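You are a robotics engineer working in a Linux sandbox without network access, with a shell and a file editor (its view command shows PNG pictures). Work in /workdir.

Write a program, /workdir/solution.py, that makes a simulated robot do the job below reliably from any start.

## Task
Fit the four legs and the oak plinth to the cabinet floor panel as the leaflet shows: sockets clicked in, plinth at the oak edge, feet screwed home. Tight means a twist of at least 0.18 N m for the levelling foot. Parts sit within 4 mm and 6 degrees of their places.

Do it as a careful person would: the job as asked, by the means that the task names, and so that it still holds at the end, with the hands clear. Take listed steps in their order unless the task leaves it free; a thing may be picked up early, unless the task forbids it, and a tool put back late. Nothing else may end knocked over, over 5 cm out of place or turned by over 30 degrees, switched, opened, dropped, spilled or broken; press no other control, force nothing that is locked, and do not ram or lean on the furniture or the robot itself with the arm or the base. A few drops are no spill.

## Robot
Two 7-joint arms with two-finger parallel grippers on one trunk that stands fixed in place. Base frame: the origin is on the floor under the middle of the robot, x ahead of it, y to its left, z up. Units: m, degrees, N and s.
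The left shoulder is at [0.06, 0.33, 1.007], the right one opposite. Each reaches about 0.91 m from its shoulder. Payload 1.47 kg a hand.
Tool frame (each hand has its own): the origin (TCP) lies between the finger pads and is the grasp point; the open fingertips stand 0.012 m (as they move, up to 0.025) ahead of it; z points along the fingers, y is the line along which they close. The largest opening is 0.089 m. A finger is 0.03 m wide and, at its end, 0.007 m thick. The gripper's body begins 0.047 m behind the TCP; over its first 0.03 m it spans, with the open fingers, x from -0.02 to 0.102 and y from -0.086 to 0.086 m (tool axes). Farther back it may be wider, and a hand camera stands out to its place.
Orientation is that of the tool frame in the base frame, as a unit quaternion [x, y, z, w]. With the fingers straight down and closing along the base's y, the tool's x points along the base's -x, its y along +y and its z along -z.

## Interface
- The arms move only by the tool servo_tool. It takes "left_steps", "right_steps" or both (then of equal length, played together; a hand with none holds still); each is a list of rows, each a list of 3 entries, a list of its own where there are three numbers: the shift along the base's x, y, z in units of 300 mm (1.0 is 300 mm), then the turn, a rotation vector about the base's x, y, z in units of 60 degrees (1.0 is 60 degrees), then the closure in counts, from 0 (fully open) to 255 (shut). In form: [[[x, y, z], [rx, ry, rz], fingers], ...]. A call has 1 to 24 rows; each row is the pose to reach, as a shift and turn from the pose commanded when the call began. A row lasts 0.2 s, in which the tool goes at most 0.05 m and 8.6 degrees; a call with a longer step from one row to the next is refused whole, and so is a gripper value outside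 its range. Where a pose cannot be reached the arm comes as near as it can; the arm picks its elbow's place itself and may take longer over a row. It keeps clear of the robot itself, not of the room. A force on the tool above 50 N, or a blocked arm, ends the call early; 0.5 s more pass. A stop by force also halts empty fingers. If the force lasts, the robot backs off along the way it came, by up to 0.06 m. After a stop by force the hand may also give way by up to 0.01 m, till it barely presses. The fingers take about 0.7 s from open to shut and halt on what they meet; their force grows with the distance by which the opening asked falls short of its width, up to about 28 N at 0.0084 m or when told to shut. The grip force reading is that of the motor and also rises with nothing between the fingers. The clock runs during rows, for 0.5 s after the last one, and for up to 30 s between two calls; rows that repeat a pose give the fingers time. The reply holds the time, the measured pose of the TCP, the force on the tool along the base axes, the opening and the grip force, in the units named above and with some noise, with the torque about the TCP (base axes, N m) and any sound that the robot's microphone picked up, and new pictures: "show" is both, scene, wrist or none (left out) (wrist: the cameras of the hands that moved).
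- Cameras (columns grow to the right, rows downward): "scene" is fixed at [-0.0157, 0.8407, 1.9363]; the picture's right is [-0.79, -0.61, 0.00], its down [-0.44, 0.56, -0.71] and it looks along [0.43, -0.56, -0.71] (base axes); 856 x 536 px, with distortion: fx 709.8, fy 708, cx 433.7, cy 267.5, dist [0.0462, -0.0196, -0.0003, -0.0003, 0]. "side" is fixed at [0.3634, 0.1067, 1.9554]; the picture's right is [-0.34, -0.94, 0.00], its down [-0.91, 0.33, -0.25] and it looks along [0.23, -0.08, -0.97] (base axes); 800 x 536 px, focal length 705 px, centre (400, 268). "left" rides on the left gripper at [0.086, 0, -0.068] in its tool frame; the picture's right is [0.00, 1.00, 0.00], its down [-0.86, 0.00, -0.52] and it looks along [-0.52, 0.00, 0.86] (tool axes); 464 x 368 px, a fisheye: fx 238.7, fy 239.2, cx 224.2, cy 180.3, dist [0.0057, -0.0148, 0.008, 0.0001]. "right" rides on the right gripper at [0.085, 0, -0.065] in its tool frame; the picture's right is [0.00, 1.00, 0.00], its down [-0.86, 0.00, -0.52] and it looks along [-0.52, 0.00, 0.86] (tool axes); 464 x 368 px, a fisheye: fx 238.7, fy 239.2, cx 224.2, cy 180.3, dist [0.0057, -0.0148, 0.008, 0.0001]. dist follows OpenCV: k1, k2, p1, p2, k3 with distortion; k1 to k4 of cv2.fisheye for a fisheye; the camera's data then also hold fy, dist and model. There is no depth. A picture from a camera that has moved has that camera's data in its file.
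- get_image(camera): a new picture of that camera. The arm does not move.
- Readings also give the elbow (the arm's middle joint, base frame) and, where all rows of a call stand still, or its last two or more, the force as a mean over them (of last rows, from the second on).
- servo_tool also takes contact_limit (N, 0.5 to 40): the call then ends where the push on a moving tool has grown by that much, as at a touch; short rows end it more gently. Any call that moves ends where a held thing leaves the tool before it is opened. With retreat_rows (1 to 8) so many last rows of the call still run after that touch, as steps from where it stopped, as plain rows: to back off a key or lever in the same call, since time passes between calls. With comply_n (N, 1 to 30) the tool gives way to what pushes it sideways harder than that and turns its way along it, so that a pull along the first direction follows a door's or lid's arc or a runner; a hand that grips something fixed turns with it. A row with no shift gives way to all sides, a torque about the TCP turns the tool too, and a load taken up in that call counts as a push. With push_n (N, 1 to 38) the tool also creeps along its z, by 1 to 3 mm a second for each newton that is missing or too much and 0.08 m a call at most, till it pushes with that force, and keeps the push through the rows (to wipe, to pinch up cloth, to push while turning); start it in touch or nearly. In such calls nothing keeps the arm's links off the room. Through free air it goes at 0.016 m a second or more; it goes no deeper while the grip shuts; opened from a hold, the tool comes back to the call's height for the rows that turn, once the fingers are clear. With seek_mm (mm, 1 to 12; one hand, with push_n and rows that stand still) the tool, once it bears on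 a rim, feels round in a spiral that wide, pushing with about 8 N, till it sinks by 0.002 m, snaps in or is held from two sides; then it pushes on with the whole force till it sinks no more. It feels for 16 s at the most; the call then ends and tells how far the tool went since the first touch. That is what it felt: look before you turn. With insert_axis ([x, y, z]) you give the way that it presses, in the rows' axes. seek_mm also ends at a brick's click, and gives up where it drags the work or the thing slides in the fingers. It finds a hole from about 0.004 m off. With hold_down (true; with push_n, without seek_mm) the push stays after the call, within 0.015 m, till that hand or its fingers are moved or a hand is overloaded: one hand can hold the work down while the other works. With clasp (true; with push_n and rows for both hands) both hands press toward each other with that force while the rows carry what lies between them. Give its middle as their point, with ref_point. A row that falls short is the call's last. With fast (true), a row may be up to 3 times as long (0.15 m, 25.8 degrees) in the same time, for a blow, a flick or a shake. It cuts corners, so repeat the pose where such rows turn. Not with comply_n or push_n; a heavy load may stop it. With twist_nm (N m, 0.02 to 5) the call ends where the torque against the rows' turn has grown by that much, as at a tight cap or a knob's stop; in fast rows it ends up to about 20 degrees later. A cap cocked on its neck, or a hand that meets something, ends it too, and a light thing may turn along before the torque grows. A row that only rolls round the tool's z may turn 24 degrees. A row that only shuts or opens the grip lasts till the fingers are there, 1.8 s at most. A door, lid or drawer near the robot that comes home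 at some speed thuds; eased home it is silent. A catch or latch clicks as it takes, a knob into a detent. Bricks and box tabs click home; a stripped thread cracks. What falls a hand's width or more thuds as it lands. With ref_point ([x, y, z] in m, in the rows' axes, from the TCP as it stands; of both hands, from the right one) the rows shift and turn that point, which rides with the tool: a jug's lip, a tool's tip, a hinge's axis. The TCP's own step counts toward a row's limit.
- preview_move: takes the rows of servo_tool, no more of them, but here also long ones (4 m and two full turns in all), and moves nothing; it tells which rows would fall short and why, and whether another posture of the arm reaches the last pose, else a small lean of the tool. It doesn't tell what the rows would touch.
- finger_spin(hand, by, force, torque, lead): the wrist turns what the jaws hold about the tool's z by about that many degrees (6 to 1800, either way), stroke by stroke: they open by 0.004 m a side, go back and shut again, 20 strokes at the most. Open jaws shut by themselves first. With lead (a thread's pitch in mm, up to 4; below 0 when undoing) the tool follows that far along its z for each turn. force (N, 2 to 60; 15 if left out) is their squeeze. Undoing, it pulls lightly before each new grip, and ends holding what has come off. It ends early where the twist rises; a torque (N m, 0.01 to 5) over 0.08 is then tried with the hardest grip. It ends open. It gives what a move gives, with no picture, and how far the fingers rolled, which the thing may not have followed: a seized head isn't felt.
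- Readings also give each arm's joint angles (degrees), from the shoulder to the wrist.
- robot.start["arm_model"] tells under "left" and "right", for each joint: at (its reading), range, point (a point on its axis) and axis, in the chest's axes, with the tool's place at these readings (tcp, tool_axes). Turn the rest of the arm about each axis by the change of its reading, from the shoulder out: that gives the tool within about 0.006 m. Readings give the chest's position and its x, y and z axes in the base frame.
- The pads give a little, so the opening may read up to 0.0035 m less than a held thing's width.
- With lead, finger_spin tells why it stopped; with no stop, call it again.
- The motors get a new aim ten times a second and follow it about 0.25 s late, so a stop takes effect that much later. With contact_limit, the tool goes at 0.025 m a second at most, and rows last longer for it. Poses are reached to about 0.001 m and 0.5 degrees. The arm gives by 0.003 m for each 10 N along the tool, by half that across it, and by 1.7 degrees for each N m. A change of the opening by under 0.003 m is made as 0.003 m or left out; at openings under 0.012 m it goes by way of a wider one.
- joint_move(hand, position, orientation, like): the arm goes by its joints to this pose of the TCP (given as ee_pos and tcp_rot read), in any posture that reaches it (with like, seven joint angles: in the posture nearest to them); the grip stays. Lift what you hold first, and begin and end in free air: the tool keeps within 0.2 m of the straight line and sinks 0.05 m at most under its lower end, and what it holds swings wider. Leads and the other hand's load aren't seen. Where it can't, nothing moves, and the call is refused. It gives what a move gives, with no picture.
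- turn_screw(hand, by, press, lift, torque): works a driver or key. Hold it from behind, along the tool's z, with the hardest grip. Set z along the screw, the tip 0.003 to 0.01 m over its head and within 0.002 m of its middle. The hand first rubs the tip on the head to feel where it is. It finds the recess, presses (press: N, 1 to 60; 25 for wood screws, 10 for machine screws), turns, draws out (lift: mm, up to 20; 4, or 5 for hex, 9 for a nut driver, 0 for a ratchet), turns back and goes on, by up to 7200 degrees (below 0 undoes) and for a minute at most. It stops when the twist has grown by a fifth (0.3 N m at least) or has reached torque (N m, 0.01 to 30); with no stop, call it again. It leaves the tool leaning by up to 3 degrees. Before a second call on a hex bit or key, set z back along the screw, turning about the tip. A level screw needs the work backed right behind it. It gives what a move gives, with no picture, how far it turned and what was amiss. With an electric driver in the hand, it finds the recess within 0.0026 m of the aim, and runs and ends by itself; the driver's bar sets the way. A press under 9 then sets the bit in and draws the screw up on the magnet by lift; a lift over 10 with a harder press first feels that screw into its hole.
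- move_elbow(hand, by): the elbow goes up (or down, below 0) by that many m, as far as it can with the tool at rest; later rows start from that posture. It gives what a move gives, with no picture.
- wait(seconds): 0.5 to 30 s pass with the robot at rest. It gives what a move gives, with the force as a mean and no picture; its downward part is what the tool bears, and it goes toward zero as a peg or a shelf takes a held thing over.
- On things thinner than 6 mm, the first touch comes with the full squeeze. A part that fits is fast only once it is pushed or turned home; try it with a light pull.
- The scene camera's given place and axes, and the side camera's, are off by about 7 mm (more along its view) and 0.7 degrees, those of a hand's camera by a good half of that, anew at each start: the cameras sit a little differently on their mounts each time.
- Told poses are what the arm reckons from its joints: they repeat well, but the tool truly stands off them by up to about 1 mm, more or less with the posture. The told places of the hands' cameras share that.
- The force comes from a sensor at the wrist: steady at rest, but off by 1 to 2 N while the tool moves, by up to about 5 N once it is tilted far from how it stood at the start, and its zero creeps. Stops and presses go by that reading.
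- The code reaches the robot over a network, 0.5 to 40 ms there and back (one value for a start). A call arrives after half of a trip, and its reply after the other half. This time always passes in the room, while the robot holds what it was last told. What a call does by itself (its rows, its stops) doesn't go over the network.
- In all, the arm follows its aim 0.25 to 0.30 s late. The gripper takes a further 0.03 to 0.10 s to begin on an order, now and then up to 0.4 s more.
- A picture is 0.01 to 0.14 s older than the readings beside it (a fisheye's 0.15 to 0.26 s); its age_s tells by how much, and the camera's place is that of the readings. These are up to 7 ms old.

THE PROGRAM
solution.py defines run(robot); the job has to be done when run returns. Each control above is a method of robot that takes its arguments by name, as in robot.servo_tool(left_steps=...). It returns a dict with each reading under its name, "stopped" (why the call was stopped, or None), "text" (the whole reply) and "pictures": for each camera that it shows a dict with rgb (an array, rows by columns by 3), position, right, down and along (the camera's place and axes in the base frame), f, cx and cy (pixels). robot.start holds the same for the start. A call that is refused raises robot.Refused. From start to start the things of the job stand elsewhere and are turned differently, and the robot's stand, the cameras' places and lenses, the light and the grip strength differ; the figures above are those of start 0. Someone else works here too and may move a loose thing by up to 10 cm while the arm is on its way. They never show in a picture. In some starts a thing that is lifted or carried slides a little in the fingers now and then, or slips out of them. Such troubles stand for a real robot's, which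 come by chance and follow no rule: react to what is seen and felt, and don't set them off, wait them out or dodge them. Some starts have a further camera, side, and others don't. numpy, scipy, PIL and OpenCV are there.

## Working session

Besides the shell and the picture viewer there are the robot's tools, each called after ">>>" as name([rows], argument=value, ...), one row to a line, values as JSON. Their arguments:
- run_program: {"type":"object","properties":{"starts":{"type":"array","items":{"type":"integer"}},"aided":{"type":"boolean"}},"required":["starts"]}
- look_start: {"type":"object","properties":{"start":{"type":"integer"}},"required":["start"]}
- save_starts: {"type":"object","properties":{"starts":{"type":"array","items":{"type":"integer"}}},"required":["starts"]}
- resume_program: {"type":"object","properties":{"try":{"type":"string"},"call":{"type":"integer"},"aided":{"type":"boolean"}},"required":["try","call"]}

Start 0 reads:
time: 0.0
left_ee_pos: [0.3289, 0.6266, 1.0259]
left_tcp_rot: [0.0, 1.0, 0.0, 0.0]
left_wrist_force: [0.0, 0.0, 0.0]
left_ft_torque: [0.0, 0.0, 0.0]
left_grip_width: 0.0888
left_grip_force: 0.0
left_joint angles: [-56.1, -15.2, 7.4, 122.9, 2.0, 72.2, 130.4]
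left_elbow: [0.0509, 0.3042, 1.3028]
right_ee_pos: [0.437, -0.1514, 1.0538]
right_tcp_rot: [0.0, 1.0, 0.0, 0.0]
right_wrist_force: [0.0, 0.0, 0.0]
right_ft_torque: [0.0, 0.0, 0.0]
right_grip_width: 0.0888
right_grip_force: 0.1
right_joint angles: [86.4, -21.4, -51.6, 114.9, -16.9, 79.2, -139.9]
right_elbow: [0.0961, -0.409, 1.2919]
chest position: [0.0001, -0.0001, 1.007]
chest axes: [[1.0, -0.0002, 0.0], [0.0002, 1.0, 0.0], [0.0, 0.0, 1.0]]
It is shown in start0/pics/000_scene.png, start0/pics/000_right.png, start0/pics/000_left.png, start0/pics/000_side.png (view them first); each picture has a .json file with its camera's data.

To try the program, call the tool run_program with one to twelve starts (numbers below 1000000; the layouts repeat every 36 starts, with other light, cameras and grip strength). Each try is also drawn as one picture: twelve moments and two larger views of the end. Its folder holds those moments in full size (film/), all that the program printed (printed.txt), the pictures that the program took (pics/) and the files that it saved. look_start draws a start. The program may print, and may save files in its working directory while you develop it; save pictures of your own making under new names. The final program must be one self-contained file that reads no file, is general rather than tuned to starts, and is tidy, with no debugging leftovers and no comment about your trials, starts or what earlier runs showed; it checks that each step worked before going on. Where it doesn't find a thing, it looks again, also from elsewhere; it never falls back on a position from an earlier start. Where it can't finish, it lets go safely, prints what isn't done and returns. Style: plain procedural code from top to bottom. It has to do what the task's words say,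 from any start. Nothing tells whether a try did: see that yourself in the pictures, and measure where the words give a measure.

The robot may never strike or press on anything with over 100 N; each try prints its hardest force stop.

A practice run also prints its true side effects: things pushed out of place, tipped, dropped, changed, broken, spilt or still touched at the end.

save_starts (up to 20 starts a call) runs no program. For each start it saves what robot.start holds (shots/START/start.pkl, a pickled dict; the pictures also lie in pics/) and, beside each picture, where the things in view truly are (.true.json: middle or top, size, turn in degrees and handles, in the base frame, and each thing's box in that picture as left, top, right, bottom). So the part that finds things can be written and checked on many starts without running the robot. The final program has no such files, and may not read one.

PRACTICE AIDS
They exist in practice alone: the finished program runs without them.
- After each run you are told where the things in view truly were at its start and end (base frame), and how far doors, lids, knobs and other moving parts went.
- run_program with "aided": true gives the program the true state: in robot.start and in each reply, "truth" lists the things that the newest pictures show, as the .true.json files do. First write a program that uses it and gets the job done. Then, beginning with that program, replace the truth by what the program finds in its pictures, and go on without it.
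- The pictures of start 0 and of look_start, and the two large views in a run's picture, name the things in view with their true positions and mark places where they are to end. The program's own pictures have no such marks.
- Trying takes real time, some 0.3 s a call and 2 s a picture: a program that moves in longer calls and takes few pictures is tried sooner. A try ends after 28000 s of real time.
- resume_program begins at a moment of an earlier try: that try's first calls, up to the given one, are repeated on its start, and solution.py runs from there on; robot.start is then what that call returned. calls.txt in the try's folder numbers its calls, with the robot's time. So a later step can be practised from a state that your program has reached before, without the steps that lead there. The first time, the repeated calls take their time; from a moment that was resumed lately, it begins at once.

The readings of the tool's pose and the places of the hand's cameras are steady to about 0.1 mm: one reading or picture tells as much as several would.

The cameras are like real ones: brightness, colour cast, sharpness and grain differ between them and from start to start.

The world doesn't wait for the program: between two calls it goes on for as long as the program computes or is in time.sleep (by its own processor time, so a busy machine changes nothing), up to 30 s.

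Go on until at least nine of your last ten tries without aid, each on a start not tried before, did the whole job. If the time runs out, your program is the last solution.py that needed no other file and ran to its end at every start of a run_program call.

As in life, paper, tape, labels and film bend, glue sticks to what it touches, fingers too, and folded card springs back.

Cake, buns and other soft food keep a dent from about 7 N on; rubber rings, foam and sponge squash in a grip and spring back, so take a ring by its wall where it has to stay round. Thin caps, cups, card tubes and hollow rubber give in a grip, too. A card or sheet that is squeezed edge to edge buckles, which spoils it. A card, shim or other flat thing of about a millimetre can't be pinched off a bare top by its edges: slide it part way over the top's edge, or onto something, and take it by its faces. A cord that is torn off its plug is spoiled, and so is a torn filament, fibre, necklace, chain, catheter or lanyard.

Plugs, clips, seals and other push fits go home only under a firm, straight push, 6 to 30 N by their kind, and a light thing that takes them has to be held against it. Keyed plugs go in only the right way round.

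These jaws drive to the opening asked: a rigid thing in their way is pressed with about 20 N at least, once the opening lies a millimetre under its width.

```bash
cd /workdir; ls -laR . | head -60; nproc; free -g; python3 -c "import cv2, scipy, numpy; print(cv2.__version__, scipy.__version__, numpy.__version__)"; python3 --version; pip list 2>/dev/null
```

```text
.:
total 16
drwxr-xr-x  4 agent agent 4096 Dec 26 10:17 .
drwxr-xr-x 22 root  root  4096 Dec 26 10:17 ..
drwxr-xr-x  2 agent agent 4096 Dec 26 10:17 pics
drwxr-xr-x  3 agent agent 4096 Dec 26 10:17 start0

./pics:
total 8
drwxr-xr-x 2 agent agent 4096 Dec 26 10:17 .
drwxr-xr-x 4 agent agent 4096 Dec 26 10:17 ..

./start0:
total 12
drwxr-xr-x 3 agent agent 4096 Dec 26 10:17 .
drwxr-xr-x 4 agent agent 4096 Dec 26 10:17 ..
drwxr-xr-x 2 agent agent 4096 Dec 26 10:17 pics

./start0/pics:
total 1844
drwxr-xr-x 2 agent agent   4096 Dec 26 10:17 .
drwxr-xr-x 3 agent agent   4096 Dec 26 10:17 ..
-rw-r--r-- 1 agent agent    266 Jan  1  1970 000_left.json
-rw-r--r-- 1 agent agent 273424 Jan  1  1970 000_left.png
-rw-r--r-- 1 agent agent    268 Jan  1  1970 000_right.json
-rw-r--r-- 1 agent agent 230950 Jan  1  1970 000_right.png
-rw-r--r-- 1 agent agent    280 Jan  1  1970 000_scene.json
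-rw-r--r-- 1 agent agent 646326 Jan  1  1970 000_scene.png
-rw-r--r-- 1 agent agent    199 Jan  1  1970 000_side.json
-rw-r--r-- 1 agent agent 706100 Jan  1  1970 000_side.png
2
               total        used        free      shared  buff/cache   available
Mem:               3           0           3           0           0           3
Swap:              0           0           0
4.12.0 1.16.1 2.3.5
Python 3.13.15
```

View /workdir/start0/pics/000_scene.png

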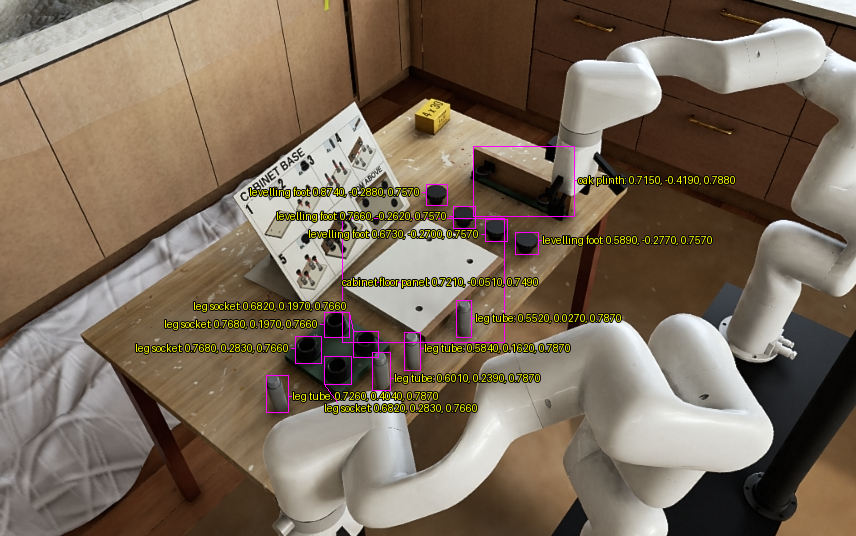

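View /workdir/start0/pics/000_side.png

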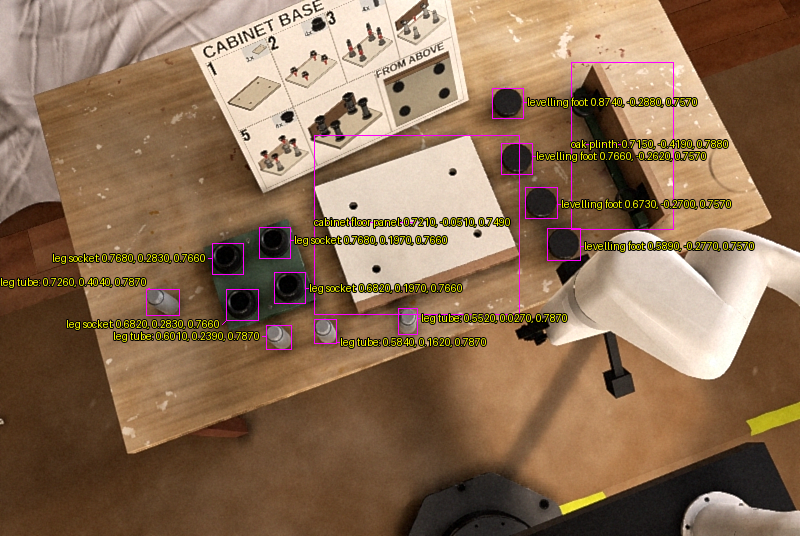

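View /workdir/start0/pics/000_left.png

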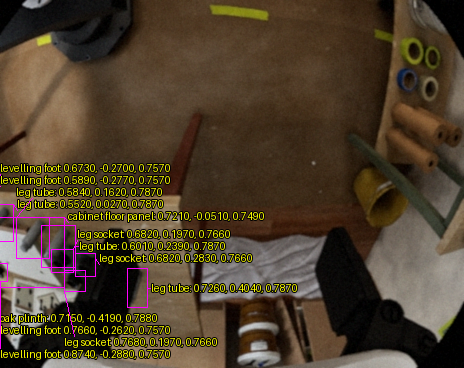

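View /workdir/start0/pics/000_right.png

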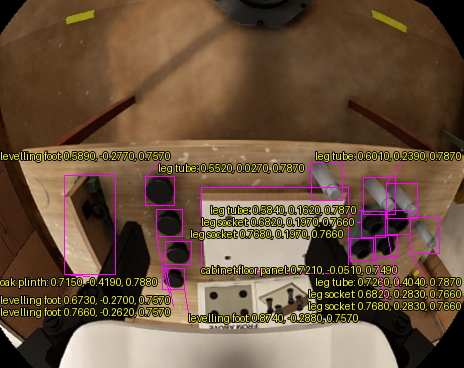

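>>> save_starts(starts=[0,1,2,3,4,5,6,7,8,9,10,11,12,13,14,15,16,17,18,19])

```text
shots/0: start.pkl, pics/000_scene.true.json, pics/000_right.true.json, pics/000_left.true.json, pics/000_side.true.json
shots/1: start.pkl, pics/000_scene.true.json, pics/000_right.true.json, pics/000_left.true.json, pics/000_side.true.json
shots/2: start.pkl, pics/000_scene.true.json, pics/000_right.true.json, pics/000_left.true.json, pics/000_side.true.json
shots/3: start.pkl, pics/000_scene.true.json, pics/000_right.true.json, pics/000_left.true.json, pics/000_side.true.json
shots/4: start.pkl, pics/000_scene.true.json, pics/000_right.true.json, pics/000_left.true.json, pics/000_side.true.json
shots/5: start.pkl, pics/000_scene.true.json, pics/000_right.true.json, pics/000_left.true.json, pics/000_side.true.json
shots/6: start.pkl, pics/000_scene.true.json, pics/000_right.true.json, pics/000_left.true.json, pics/000_side.true.json
shots/7: start.pkl, pics/000_scene.true.json, pics/000_right.true.json, pics/000_left.true.json, pics/000_side.true.json
shots/8: start.pkl, pics/000_scene.true.json, pics/000_right.true.json, pics/000_left.true.json, pics/000_side.true.json
shots/9: start.pkl, pics/000_scene.true.json, pics/000_right.true.json, pics/000_left.true.json, pics/000_side.true.json
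shots/10: start.pkl, pics/000_scene.true.json, pics/000_right.true.json, pics/000_left.true.json, pics/000_side.true.json
shots/11: start.pkl, pics/000_scene.true.json, pics/000_right.true.json, pics/000_left.true.json, pics/000_side.true.json
shots/12: start.pkl, pics/000_scene.true.json, pics/000_right.true.json, pics/000_left.true.json, pics/000_side.true.json
shots/13: start.pkl, pics/000_scene.true.json, pics/000_right.true.json, pics/000_left.true.json, pics/000_side.true.json
shots/14: start.pkl, pics/000_scene.true.json, pics/000_right.true.json, pics/000_left.true.json, pics/000_side.true.json
shots/15: start.pkl, pics/000_scene.true.json, pics/000_right.true.json, pics/000_left.true.json, pics/000_side.true.json
shots/16: start.pkl, pics/000_scene.true.json, pics/000_right.true.json, pics/000_left.true.json, pics/000_side.true.json
shots/17: start.pkl, pics/000_scene.true.json, pics/000_right.true.json, pics/000_left.true.json, pics/000_side.true.json
shots/18: start.pkl, pics/000_scene.true.json, pics/000_right.true.json, pics/000_left.true.json, pics/000_side.true.json
shots/19: start.pkl, pics/000_scene.true.json, pics/000_right.true.json, pics/000_left.true.json, pics/000_side.true.json
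```

```bash
cd /workdir; for f in start0/pics/*.json; do echo $f; cat $f; echo; done
```

```text
start0/pics/000_left.json
{"position": [0.2427, 0.6269, 1.0939], "right": [-0.0001, 1.0, 0.001], "down": [0.856, -0.0004, 0.517], "along": [0.517, 0.0009, -0.856], "f": 238.7, "cx": 224.2, "cy": 180.3, "fy": 239.2, "dist": [0.0057, -0.0148, 0.008, 0.0001], "model": "fisheye", "age_s": 0.242}
start0/pics/000_right.json
{"position": [0.352, -0.1511, 1.119], "right": [0.0004, 1.0, 0.0007], "down": [0.8557, -0.0007, 0.5175], "along": [0.5175, 0.0004, -0.8557], "f": 238.7, "cx": 224.2, "cy": 180.3, "fy": 239.2, "dist": [0.0057, -0.0148, 0.008, 0.0001], "model": "fisheye", "age_s": 0.21}
start0/pics/000_scene.json
{"position": [-0.0157, 0.8407, 1.9363], "right": [-0.7886, -0.6149, 0.0], "down": [-0.4351, 0.5581, -0.7066], "along": [0.4344, -0.5572, -0.7077], "f": 709.8, "cx": 433.7, "cy": 267.5, "fy": 708.0, "dist": [0.0462, -0.0196, -0.0003, -0.0003, 0], "model": "radial", "age_s": 0.028}
start0/pics/000_side.json
{"position": [0.3634, 0.1067, 1.9554], "right": [-0.3418, -0.9398, 0.0], "down": [-0.9109, 0.3313, -0.2461], "along": [0.2313, -0.0841, -0.9692], "f": 705.3, "cx": 400.0, "cy": 268.0, "age_s": 0.013}
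```

>>> save_starts(starts=[20,21,22,23,24,25,26,27,28,29,30,31,32,33,34,35])

```text
shots/20: start.pkl, pics/000_scene.true.json, pics/000_right.true.json, pics/000_left.true.json, pics/000_side.true.json
shots/21: start.pkl, pics/000_scene.true.json, pics/000_right.true.json, pics/000_left.true.json, pics/000_side.true.json
shots/22: start.pkl, pics/000_scene.true.json, pics/000_right.true.json, pics/000_left.true.json, pics/000_side.true.json
shots/23: start.pkl, pics/000_scene.true.json, pics/000_right.true.json, pics/000_left.true.json, pics/000_side.true.json
shots/24: start.pkl, pics/000_scene.true.json, pics/000_right.true.json, pics/000_left.true.json, pics/000_side.true.json
shots/25: start.pkl, pics/000_scene.true.json, pics/000_right.true.json, pics/000_left.true.json, pics/000_side.true.json
shots/26: start.pkl, pics/000_scene.true.json, pics/000_right.true.json, pics/000_left.true.json, pics/000_side.true.json
shots/27: start.pkl, pics/000_scene.true.json, pics/000_right.true.json, pics/000_left.true.json, pics/000_side.true.json
shots/28: start.pkl, pics/000_scene.true.json, pics/000_right.true.json, pics/000_left.true.json, pics/000_side.true.json
shots/29: start.pkl, pics/000_scene.true.json, pics/000_right.true.json, pics/000_left.true.json, pics/000_side.true.json
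shots/30: start.pkl, pics/000_scene.true.json, pics/000_right.true.json, pics/000_left.true.json, pics/000_side.true.json
shots/31: start.pkl, pics/000_scene.true.json, pics/000_right.true.json, pics/000_left.true.json, pics/000_side.true.json
shots/32: start.pkl, pics/000_scene.true.json, pics/000_right.true.json, pics/000_left.true.json, pics/000_side.true.json
shots/33: start.pkl, pics/000_scene.true.json, pics/000_right.true.json, pics/000_left.true.json, pics/000_side.true.json
shots/34: start.pkl, pics/000_scene.true.json, pics/000_right.true.json, pics/000_left.true.json, pics/000_side.true.json
shots/35: start.pkl, pics/000_scene.true.json, pics/000_right.true.json, pics/000_left.true.json, pics/000_side.true.json
```

```bash
cd /workdir; ls -R shots/0; cat shots/0/pics/000_scene.true.json; echo; python3 -c "
import pickle
s=pickle.load(open('shots/0/start.pkl','rb'))
for k,v in s.items():
    if k=='pictures':
        for c,p in v.items(): print(c,{a:(b if a!='rgb' else b.shape) for a,b in p.items()})
    else: print(k,':',v)
"
```

```text
shots/0:
pics
start.pkl

shots/0/pics:
000_left.json
000_left.png
000_left.true.json
000_right.json
000_right.png
000_right.true.json
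000_scene.json
000_scene.png
000_scene.true.json
000_side.json
000_side.png
000_side.true.json
{"time_s": 0.0, "things": [{"name": "cabinet floor panel", "centre": [0.721, -0.051, 0.749], "size": [0.3, 0.244, 0.018], "yaw": -90.0, "tilt": 0, "foot_top_z": [0.74, 0.758], "box": [342, 218, 504, 342]}, {"name": "leg tube", "centre": [0.552, 0.027, 0.787], "size": [0.03, 0.03, 0.093], "yaw": -110.0, "tilt": 0, "foot_top_z": [0.74, 0.833], "box": [456, 300, 471, 337]}, {"name": "leg tube", "centre": [0.584, 0.162, 0.787], "size": [0.03, 0.03, 0.093], "yaw": -93.0, "tilt": 0, "foot_top_z": [0.74, 0.833], "box": [404, 332, 420, 370]}, {"name": "leg tube", "centre": [0.601, 0.239, 0.787], "size": [0.03, 0.03, 0.093], "yaw": -71.0, "tilt": 0, "foot_top_z": [0.74, 0.833], "box": [372, 352, 390, 390]}, {"name": "leg tube", "centre": [0.726, 0.404, 0.787], "size": [0.03, 0.03, 0.093], "yaw": -104.0, "tilt": 0, "foot_top_z": [0.74, 0.833], "box": [266, 375, 288, 412]}, {"name": "oak plinth", "centre": [0.715, -0.419, 0.788], "size": [0.3, 0.068, 0.08], "yaw": 0.0, "tilt": 0, "foot_top_z": [0.748, 0.828], "box": [473, 146, 574, 216]}, {"name": "leg socket", "centre": [0.682, 0.283, 0.766], "size": [0.054, 0.054, 0.04], "yaw": -90.0, "tilt": 0, "foot_top_z": [0.746, 0.786], "box": [324, 356, 351, 384]}, {"name": "levelling foot", "centre": [0.589, -0.277, 0.757], "size": [0.054, 0.054, 0.034], "yaw": -69.0, "tilt": 0, "foot_top_z": [0.74, 0.774], "box": [515, 232, 538, 254]}, {"name": "leg socket", "centre": [0.682, 0.197, 0.766], "size": [0.054, 0.054, 0.04], "yaw": -90.0, "tilt": 0, "foot_top_z": [0.746, 0.786], "box": [353, 331, 378, 357]}, {"name": "levelling foot", "centre": [0.673, -0.27, 0.757], "size": [0.054, 0.054, 0.034], "yaw": -103.0, "tilt": 0, "foot_top_z": [0.74, 0.774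], "box": [485, 219, 507, 241]}, {"name": "leg socket", "centre": [0.768, 0.283, 0.766], "size": [0.054, 0.054, 0.04], "yaw": -90.0, "tilt": 0, "foot_top_z": [0.746, 0.786], "box": [295, 336, 321, 363]}, {"name": "levelling foot", "centre": [0.766, -0.262, 0.757], "size": [0.054, 0.054, 0.034], "yaw": -87.0, "tilt": 0, "foot_top_z": [0.74, 0.774], "box": [453, 206, 475, 228]}, {"name": "leg socket", "centre": [0.768, 0.197, 0.766], "size": [0.054, 0.054, 0.04], "yaw": -90.0, "tilt": 0, "foot_top_z": [0.746, 0.786], "box": [324, 312, 349, 337]}, {"name": "levelling foot", "centre": [0.874, -0.288, 0.757], "size": [0.054, 0.054, 0.034], "yaw": -106.0, "tilt": 0, "foot_top_z": [0.74, 0.774], "box": [426, 184, 447, 205]}]}
stopped : None
text : time: 0.0
left_ee_pos: [0.3289, 0.6266, 1.0259]
left_tcp_rot: [0.0, 1.0, 0.0, 0.0]
left_wrist_force: [0.0, 0.0, 0.0]
left_ft_torque: [0.0, 0.0, 0.0]
left_grip_width: 0.0888
left_grip_force: 0.0
left_joint angles: [-56.1, -15.2, 7.4, 122.9, 2.0, 72.2, 130.4]
left_elbow: [0.0509, 0.3042, 1.3028]
right_ee_pos: [0.437, -0.1514, 1.0538]
right_tcp_rot: [0.0, 1.0, 0.0, 0.0]
right_wrist_force: [0.0, 0.0, 0.0]
right_ft_torque: [0.0, 0.0, 0.0]
right_grip_width: 0.0888
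right_grip_force: 0.1
right_joint angles: [86.4, -21.4, -51.6, 114.9, -16.9, 79.2, -139.9]
right_elbow: [0.0961, -0.409, 1.2919]
chest position: [0.0001, -0.0001, 1.007]
chest axes: [[1.0, -0.0002, 0.0], [0.0002, 1.0, 0.0], [0.0, 0.0, 1.0]]
time : 0.0
left_ee_pos : [0.3289, 0.6266, 1.0259]
left_tcp_rot : [0.0, 1.0, 0.0, 0.0]
left_wrist_force : [0.0, 0.0, 0.0]
left_ft_torque : [0.0, 0.0, 0.0]
left_grip_width : 0.0888
left_grip_force : 0.0
left_joint angles : [-56.1, -15.2, 7.4, 122.9, 2.0, 72.2, 130.4]
left_elbow : [0.0509, 0.3042, 1.3028]
right_ee_pos : [0.437, -0.1514, 1.0538]
right_tcp_rot : [0.0, 1.0, 0.0, 0.0]
right_wrist_force : [0.0, 0.0, 0.0]
right_ft_torque : [0.0, 0.0, 0.0]
right_grip_width : 0.0888
right_grip_force : 0.1
right_joint angles : [86.4, -21.4, -51.6, 114.9, -16.9, 79.2, -139.9]
right_elbow : [0.0961, -0.409, 1.2919]
chest position : [0.0001, -0.0001, 1.007]
chest axes : [[1.0, -0.0002, 0.0], [0.0002, 1.0, 0.0], [0.0, 0.0, 1.0]]
scene {'position': array([-0.0157,  0.8407,  1.9363]), 'right': array([-0.7886, -0.6149,  0.    ]), 'down': array([-0.4351,  0.5581, -0.7066]), 'along': array([ 0.4344, -0.5572, -0.7077]), 'f': 709.8, 'cx': 433.7, 'cy': 267.5, 'fy': 708.0, 'dist': array([ 0.0462, -0.0196, -0.0003, -0.0003,  0.    ]), 'model': 'radial', 'age_s': 0.028, 'rgb': (536, 856, 3)}
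right {'position': array([ 0.352 , -0.1511,  1.119 ]), 'right': array([4.e-04, 1.e+00, 7.e-04]), 'down': array([ 8.557e-01, -7.000e-04,  5.175e-01]), 'along': array([ 5.175e-01,  4.000e-04, -8.557e-01]), 'f': 238.7, 'cx': 224.2, 'cy': 180.3, 'fy': 239.2, 'dist': array([ 0.0057, -0.0148,  0.008 ,  0.0001]), 'model': 'fisheye', 'age_s': 0.21, 'rgb': (368, 464, 3)}
left {'position': array([0.2427, 0.6269, 1.0939]), 'right': array([-1.e-04,  1.e+00,  1.e-03]), 'down': array([ 8.56e-01, -4.00e-04,  5.17e-01]), 'along': array([ 0.517 ,  0.0009, -0.856 ]), 'f': 238.7, 'cx': 224.2, 'cy': 180.3, 'fy': 239.2, 'dist': array([ 0.0057, -0.0148,  0.008 ,  0.0001]), 'model': 'fisheye', 'age_s': 0.242, 'rgb': (368, 464, 3)}
side {'position': array([0.3634, 0.1067, 1.9554]), 'right': array([-0.3418, -0.9398,  0.    ]), 'down': array([-0.9109,  0.3313, -0.2461]), 'along': array([ 0.2313, -0.0841, -0.9692]), 'f': 705.3, 'cx': 400.0, 'cy': 268.0, 'age_s': 0.013, 'rgb': (536, 800, 3)}
arm_model : {'left': {'at': [-56.09, -15.19, 7.36, 122.88, 2.01, 72.19, 130.44], 'range': [[-175.0, 175.0], [-116.0, 118.0], [-175.0, 175.0], [-3.0, 181.0], [-175.0, 175.0], [-95.0, 178.0], [-175.0, 175.0]], 'point': [[0.06, 0.33, 0.0], [0.06, 0.33, 0.0], [0.0172, 0.2663, 0.2828], [0.0508, 0.3042, 0.2964], [0.2796, 0.5688, 0.2655], [0.2796, 0.5688, 0.2655], [0.3288, 0.6268, 0.1685]], 'axis': [[0.0, 0.0, -1.0], [-0.8299, 0.5578, 0.0], [0.1462, 0.2175, -0.9651], [-0.7541, 0.6559, 0.0336], [-0.6171, -0.7251, 0.3056], [-0.7615, 0.6481, 0.0002], [0.0, -0.0003, 1.0]], 'slides': [False, False, False, False, False, False, False], 'tcp': [0.3288, 0.6268, 0.0187], 'tool_axes': [[-1.0, -0.0007, 0.0], [-0.0007, 1.0, 0.0003], [0.0, 0.0003, -1.0]]}, 'right': {'at': [86.44, -21.35, -51.58, 114.91, -16.9, 79.19, -139.9], 'range':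 [[-175.0, 175.0], [-116.0, 118.0], [-175.0, 175.0], [-3.0, 181.0], [-175.0, 175.0], [-95.0, 178.0], [-175.0, 175.0]], 'point': [[0.06, -0.33, 0.0], [0.06, -0.33, 0.0], [0.0534, -0.4365, 0.2729], [0.0963, -0.4087, 0.2848], [0.3788, -0.2002, 0.2935], [0.3788, -0.2002, 0.2935], [0.4369, -0.1512, 0.1966]], 'axis': [[0.0, 0.0, 1.0], [-0.9981, 0.062, 0.0], [-0.0226, -0.3634, 0.9314], [-0.5749, 0.7669, 0.2853], [0.7513, 0.6329, -0.1871], [-0.6443, 0.7648, -0.0004], [0.0006, 0.0, -1.0]], 'slides': [False, False, False, False, False, False, False], 'tcp': [0.437, -0.1512, 0.0468], 'tool_axes': [[-1.0, -0.0002, -0.0006], [-0.0002, 1.0, 0.0], [0.0006, 0.0, -1.0]]}}
```

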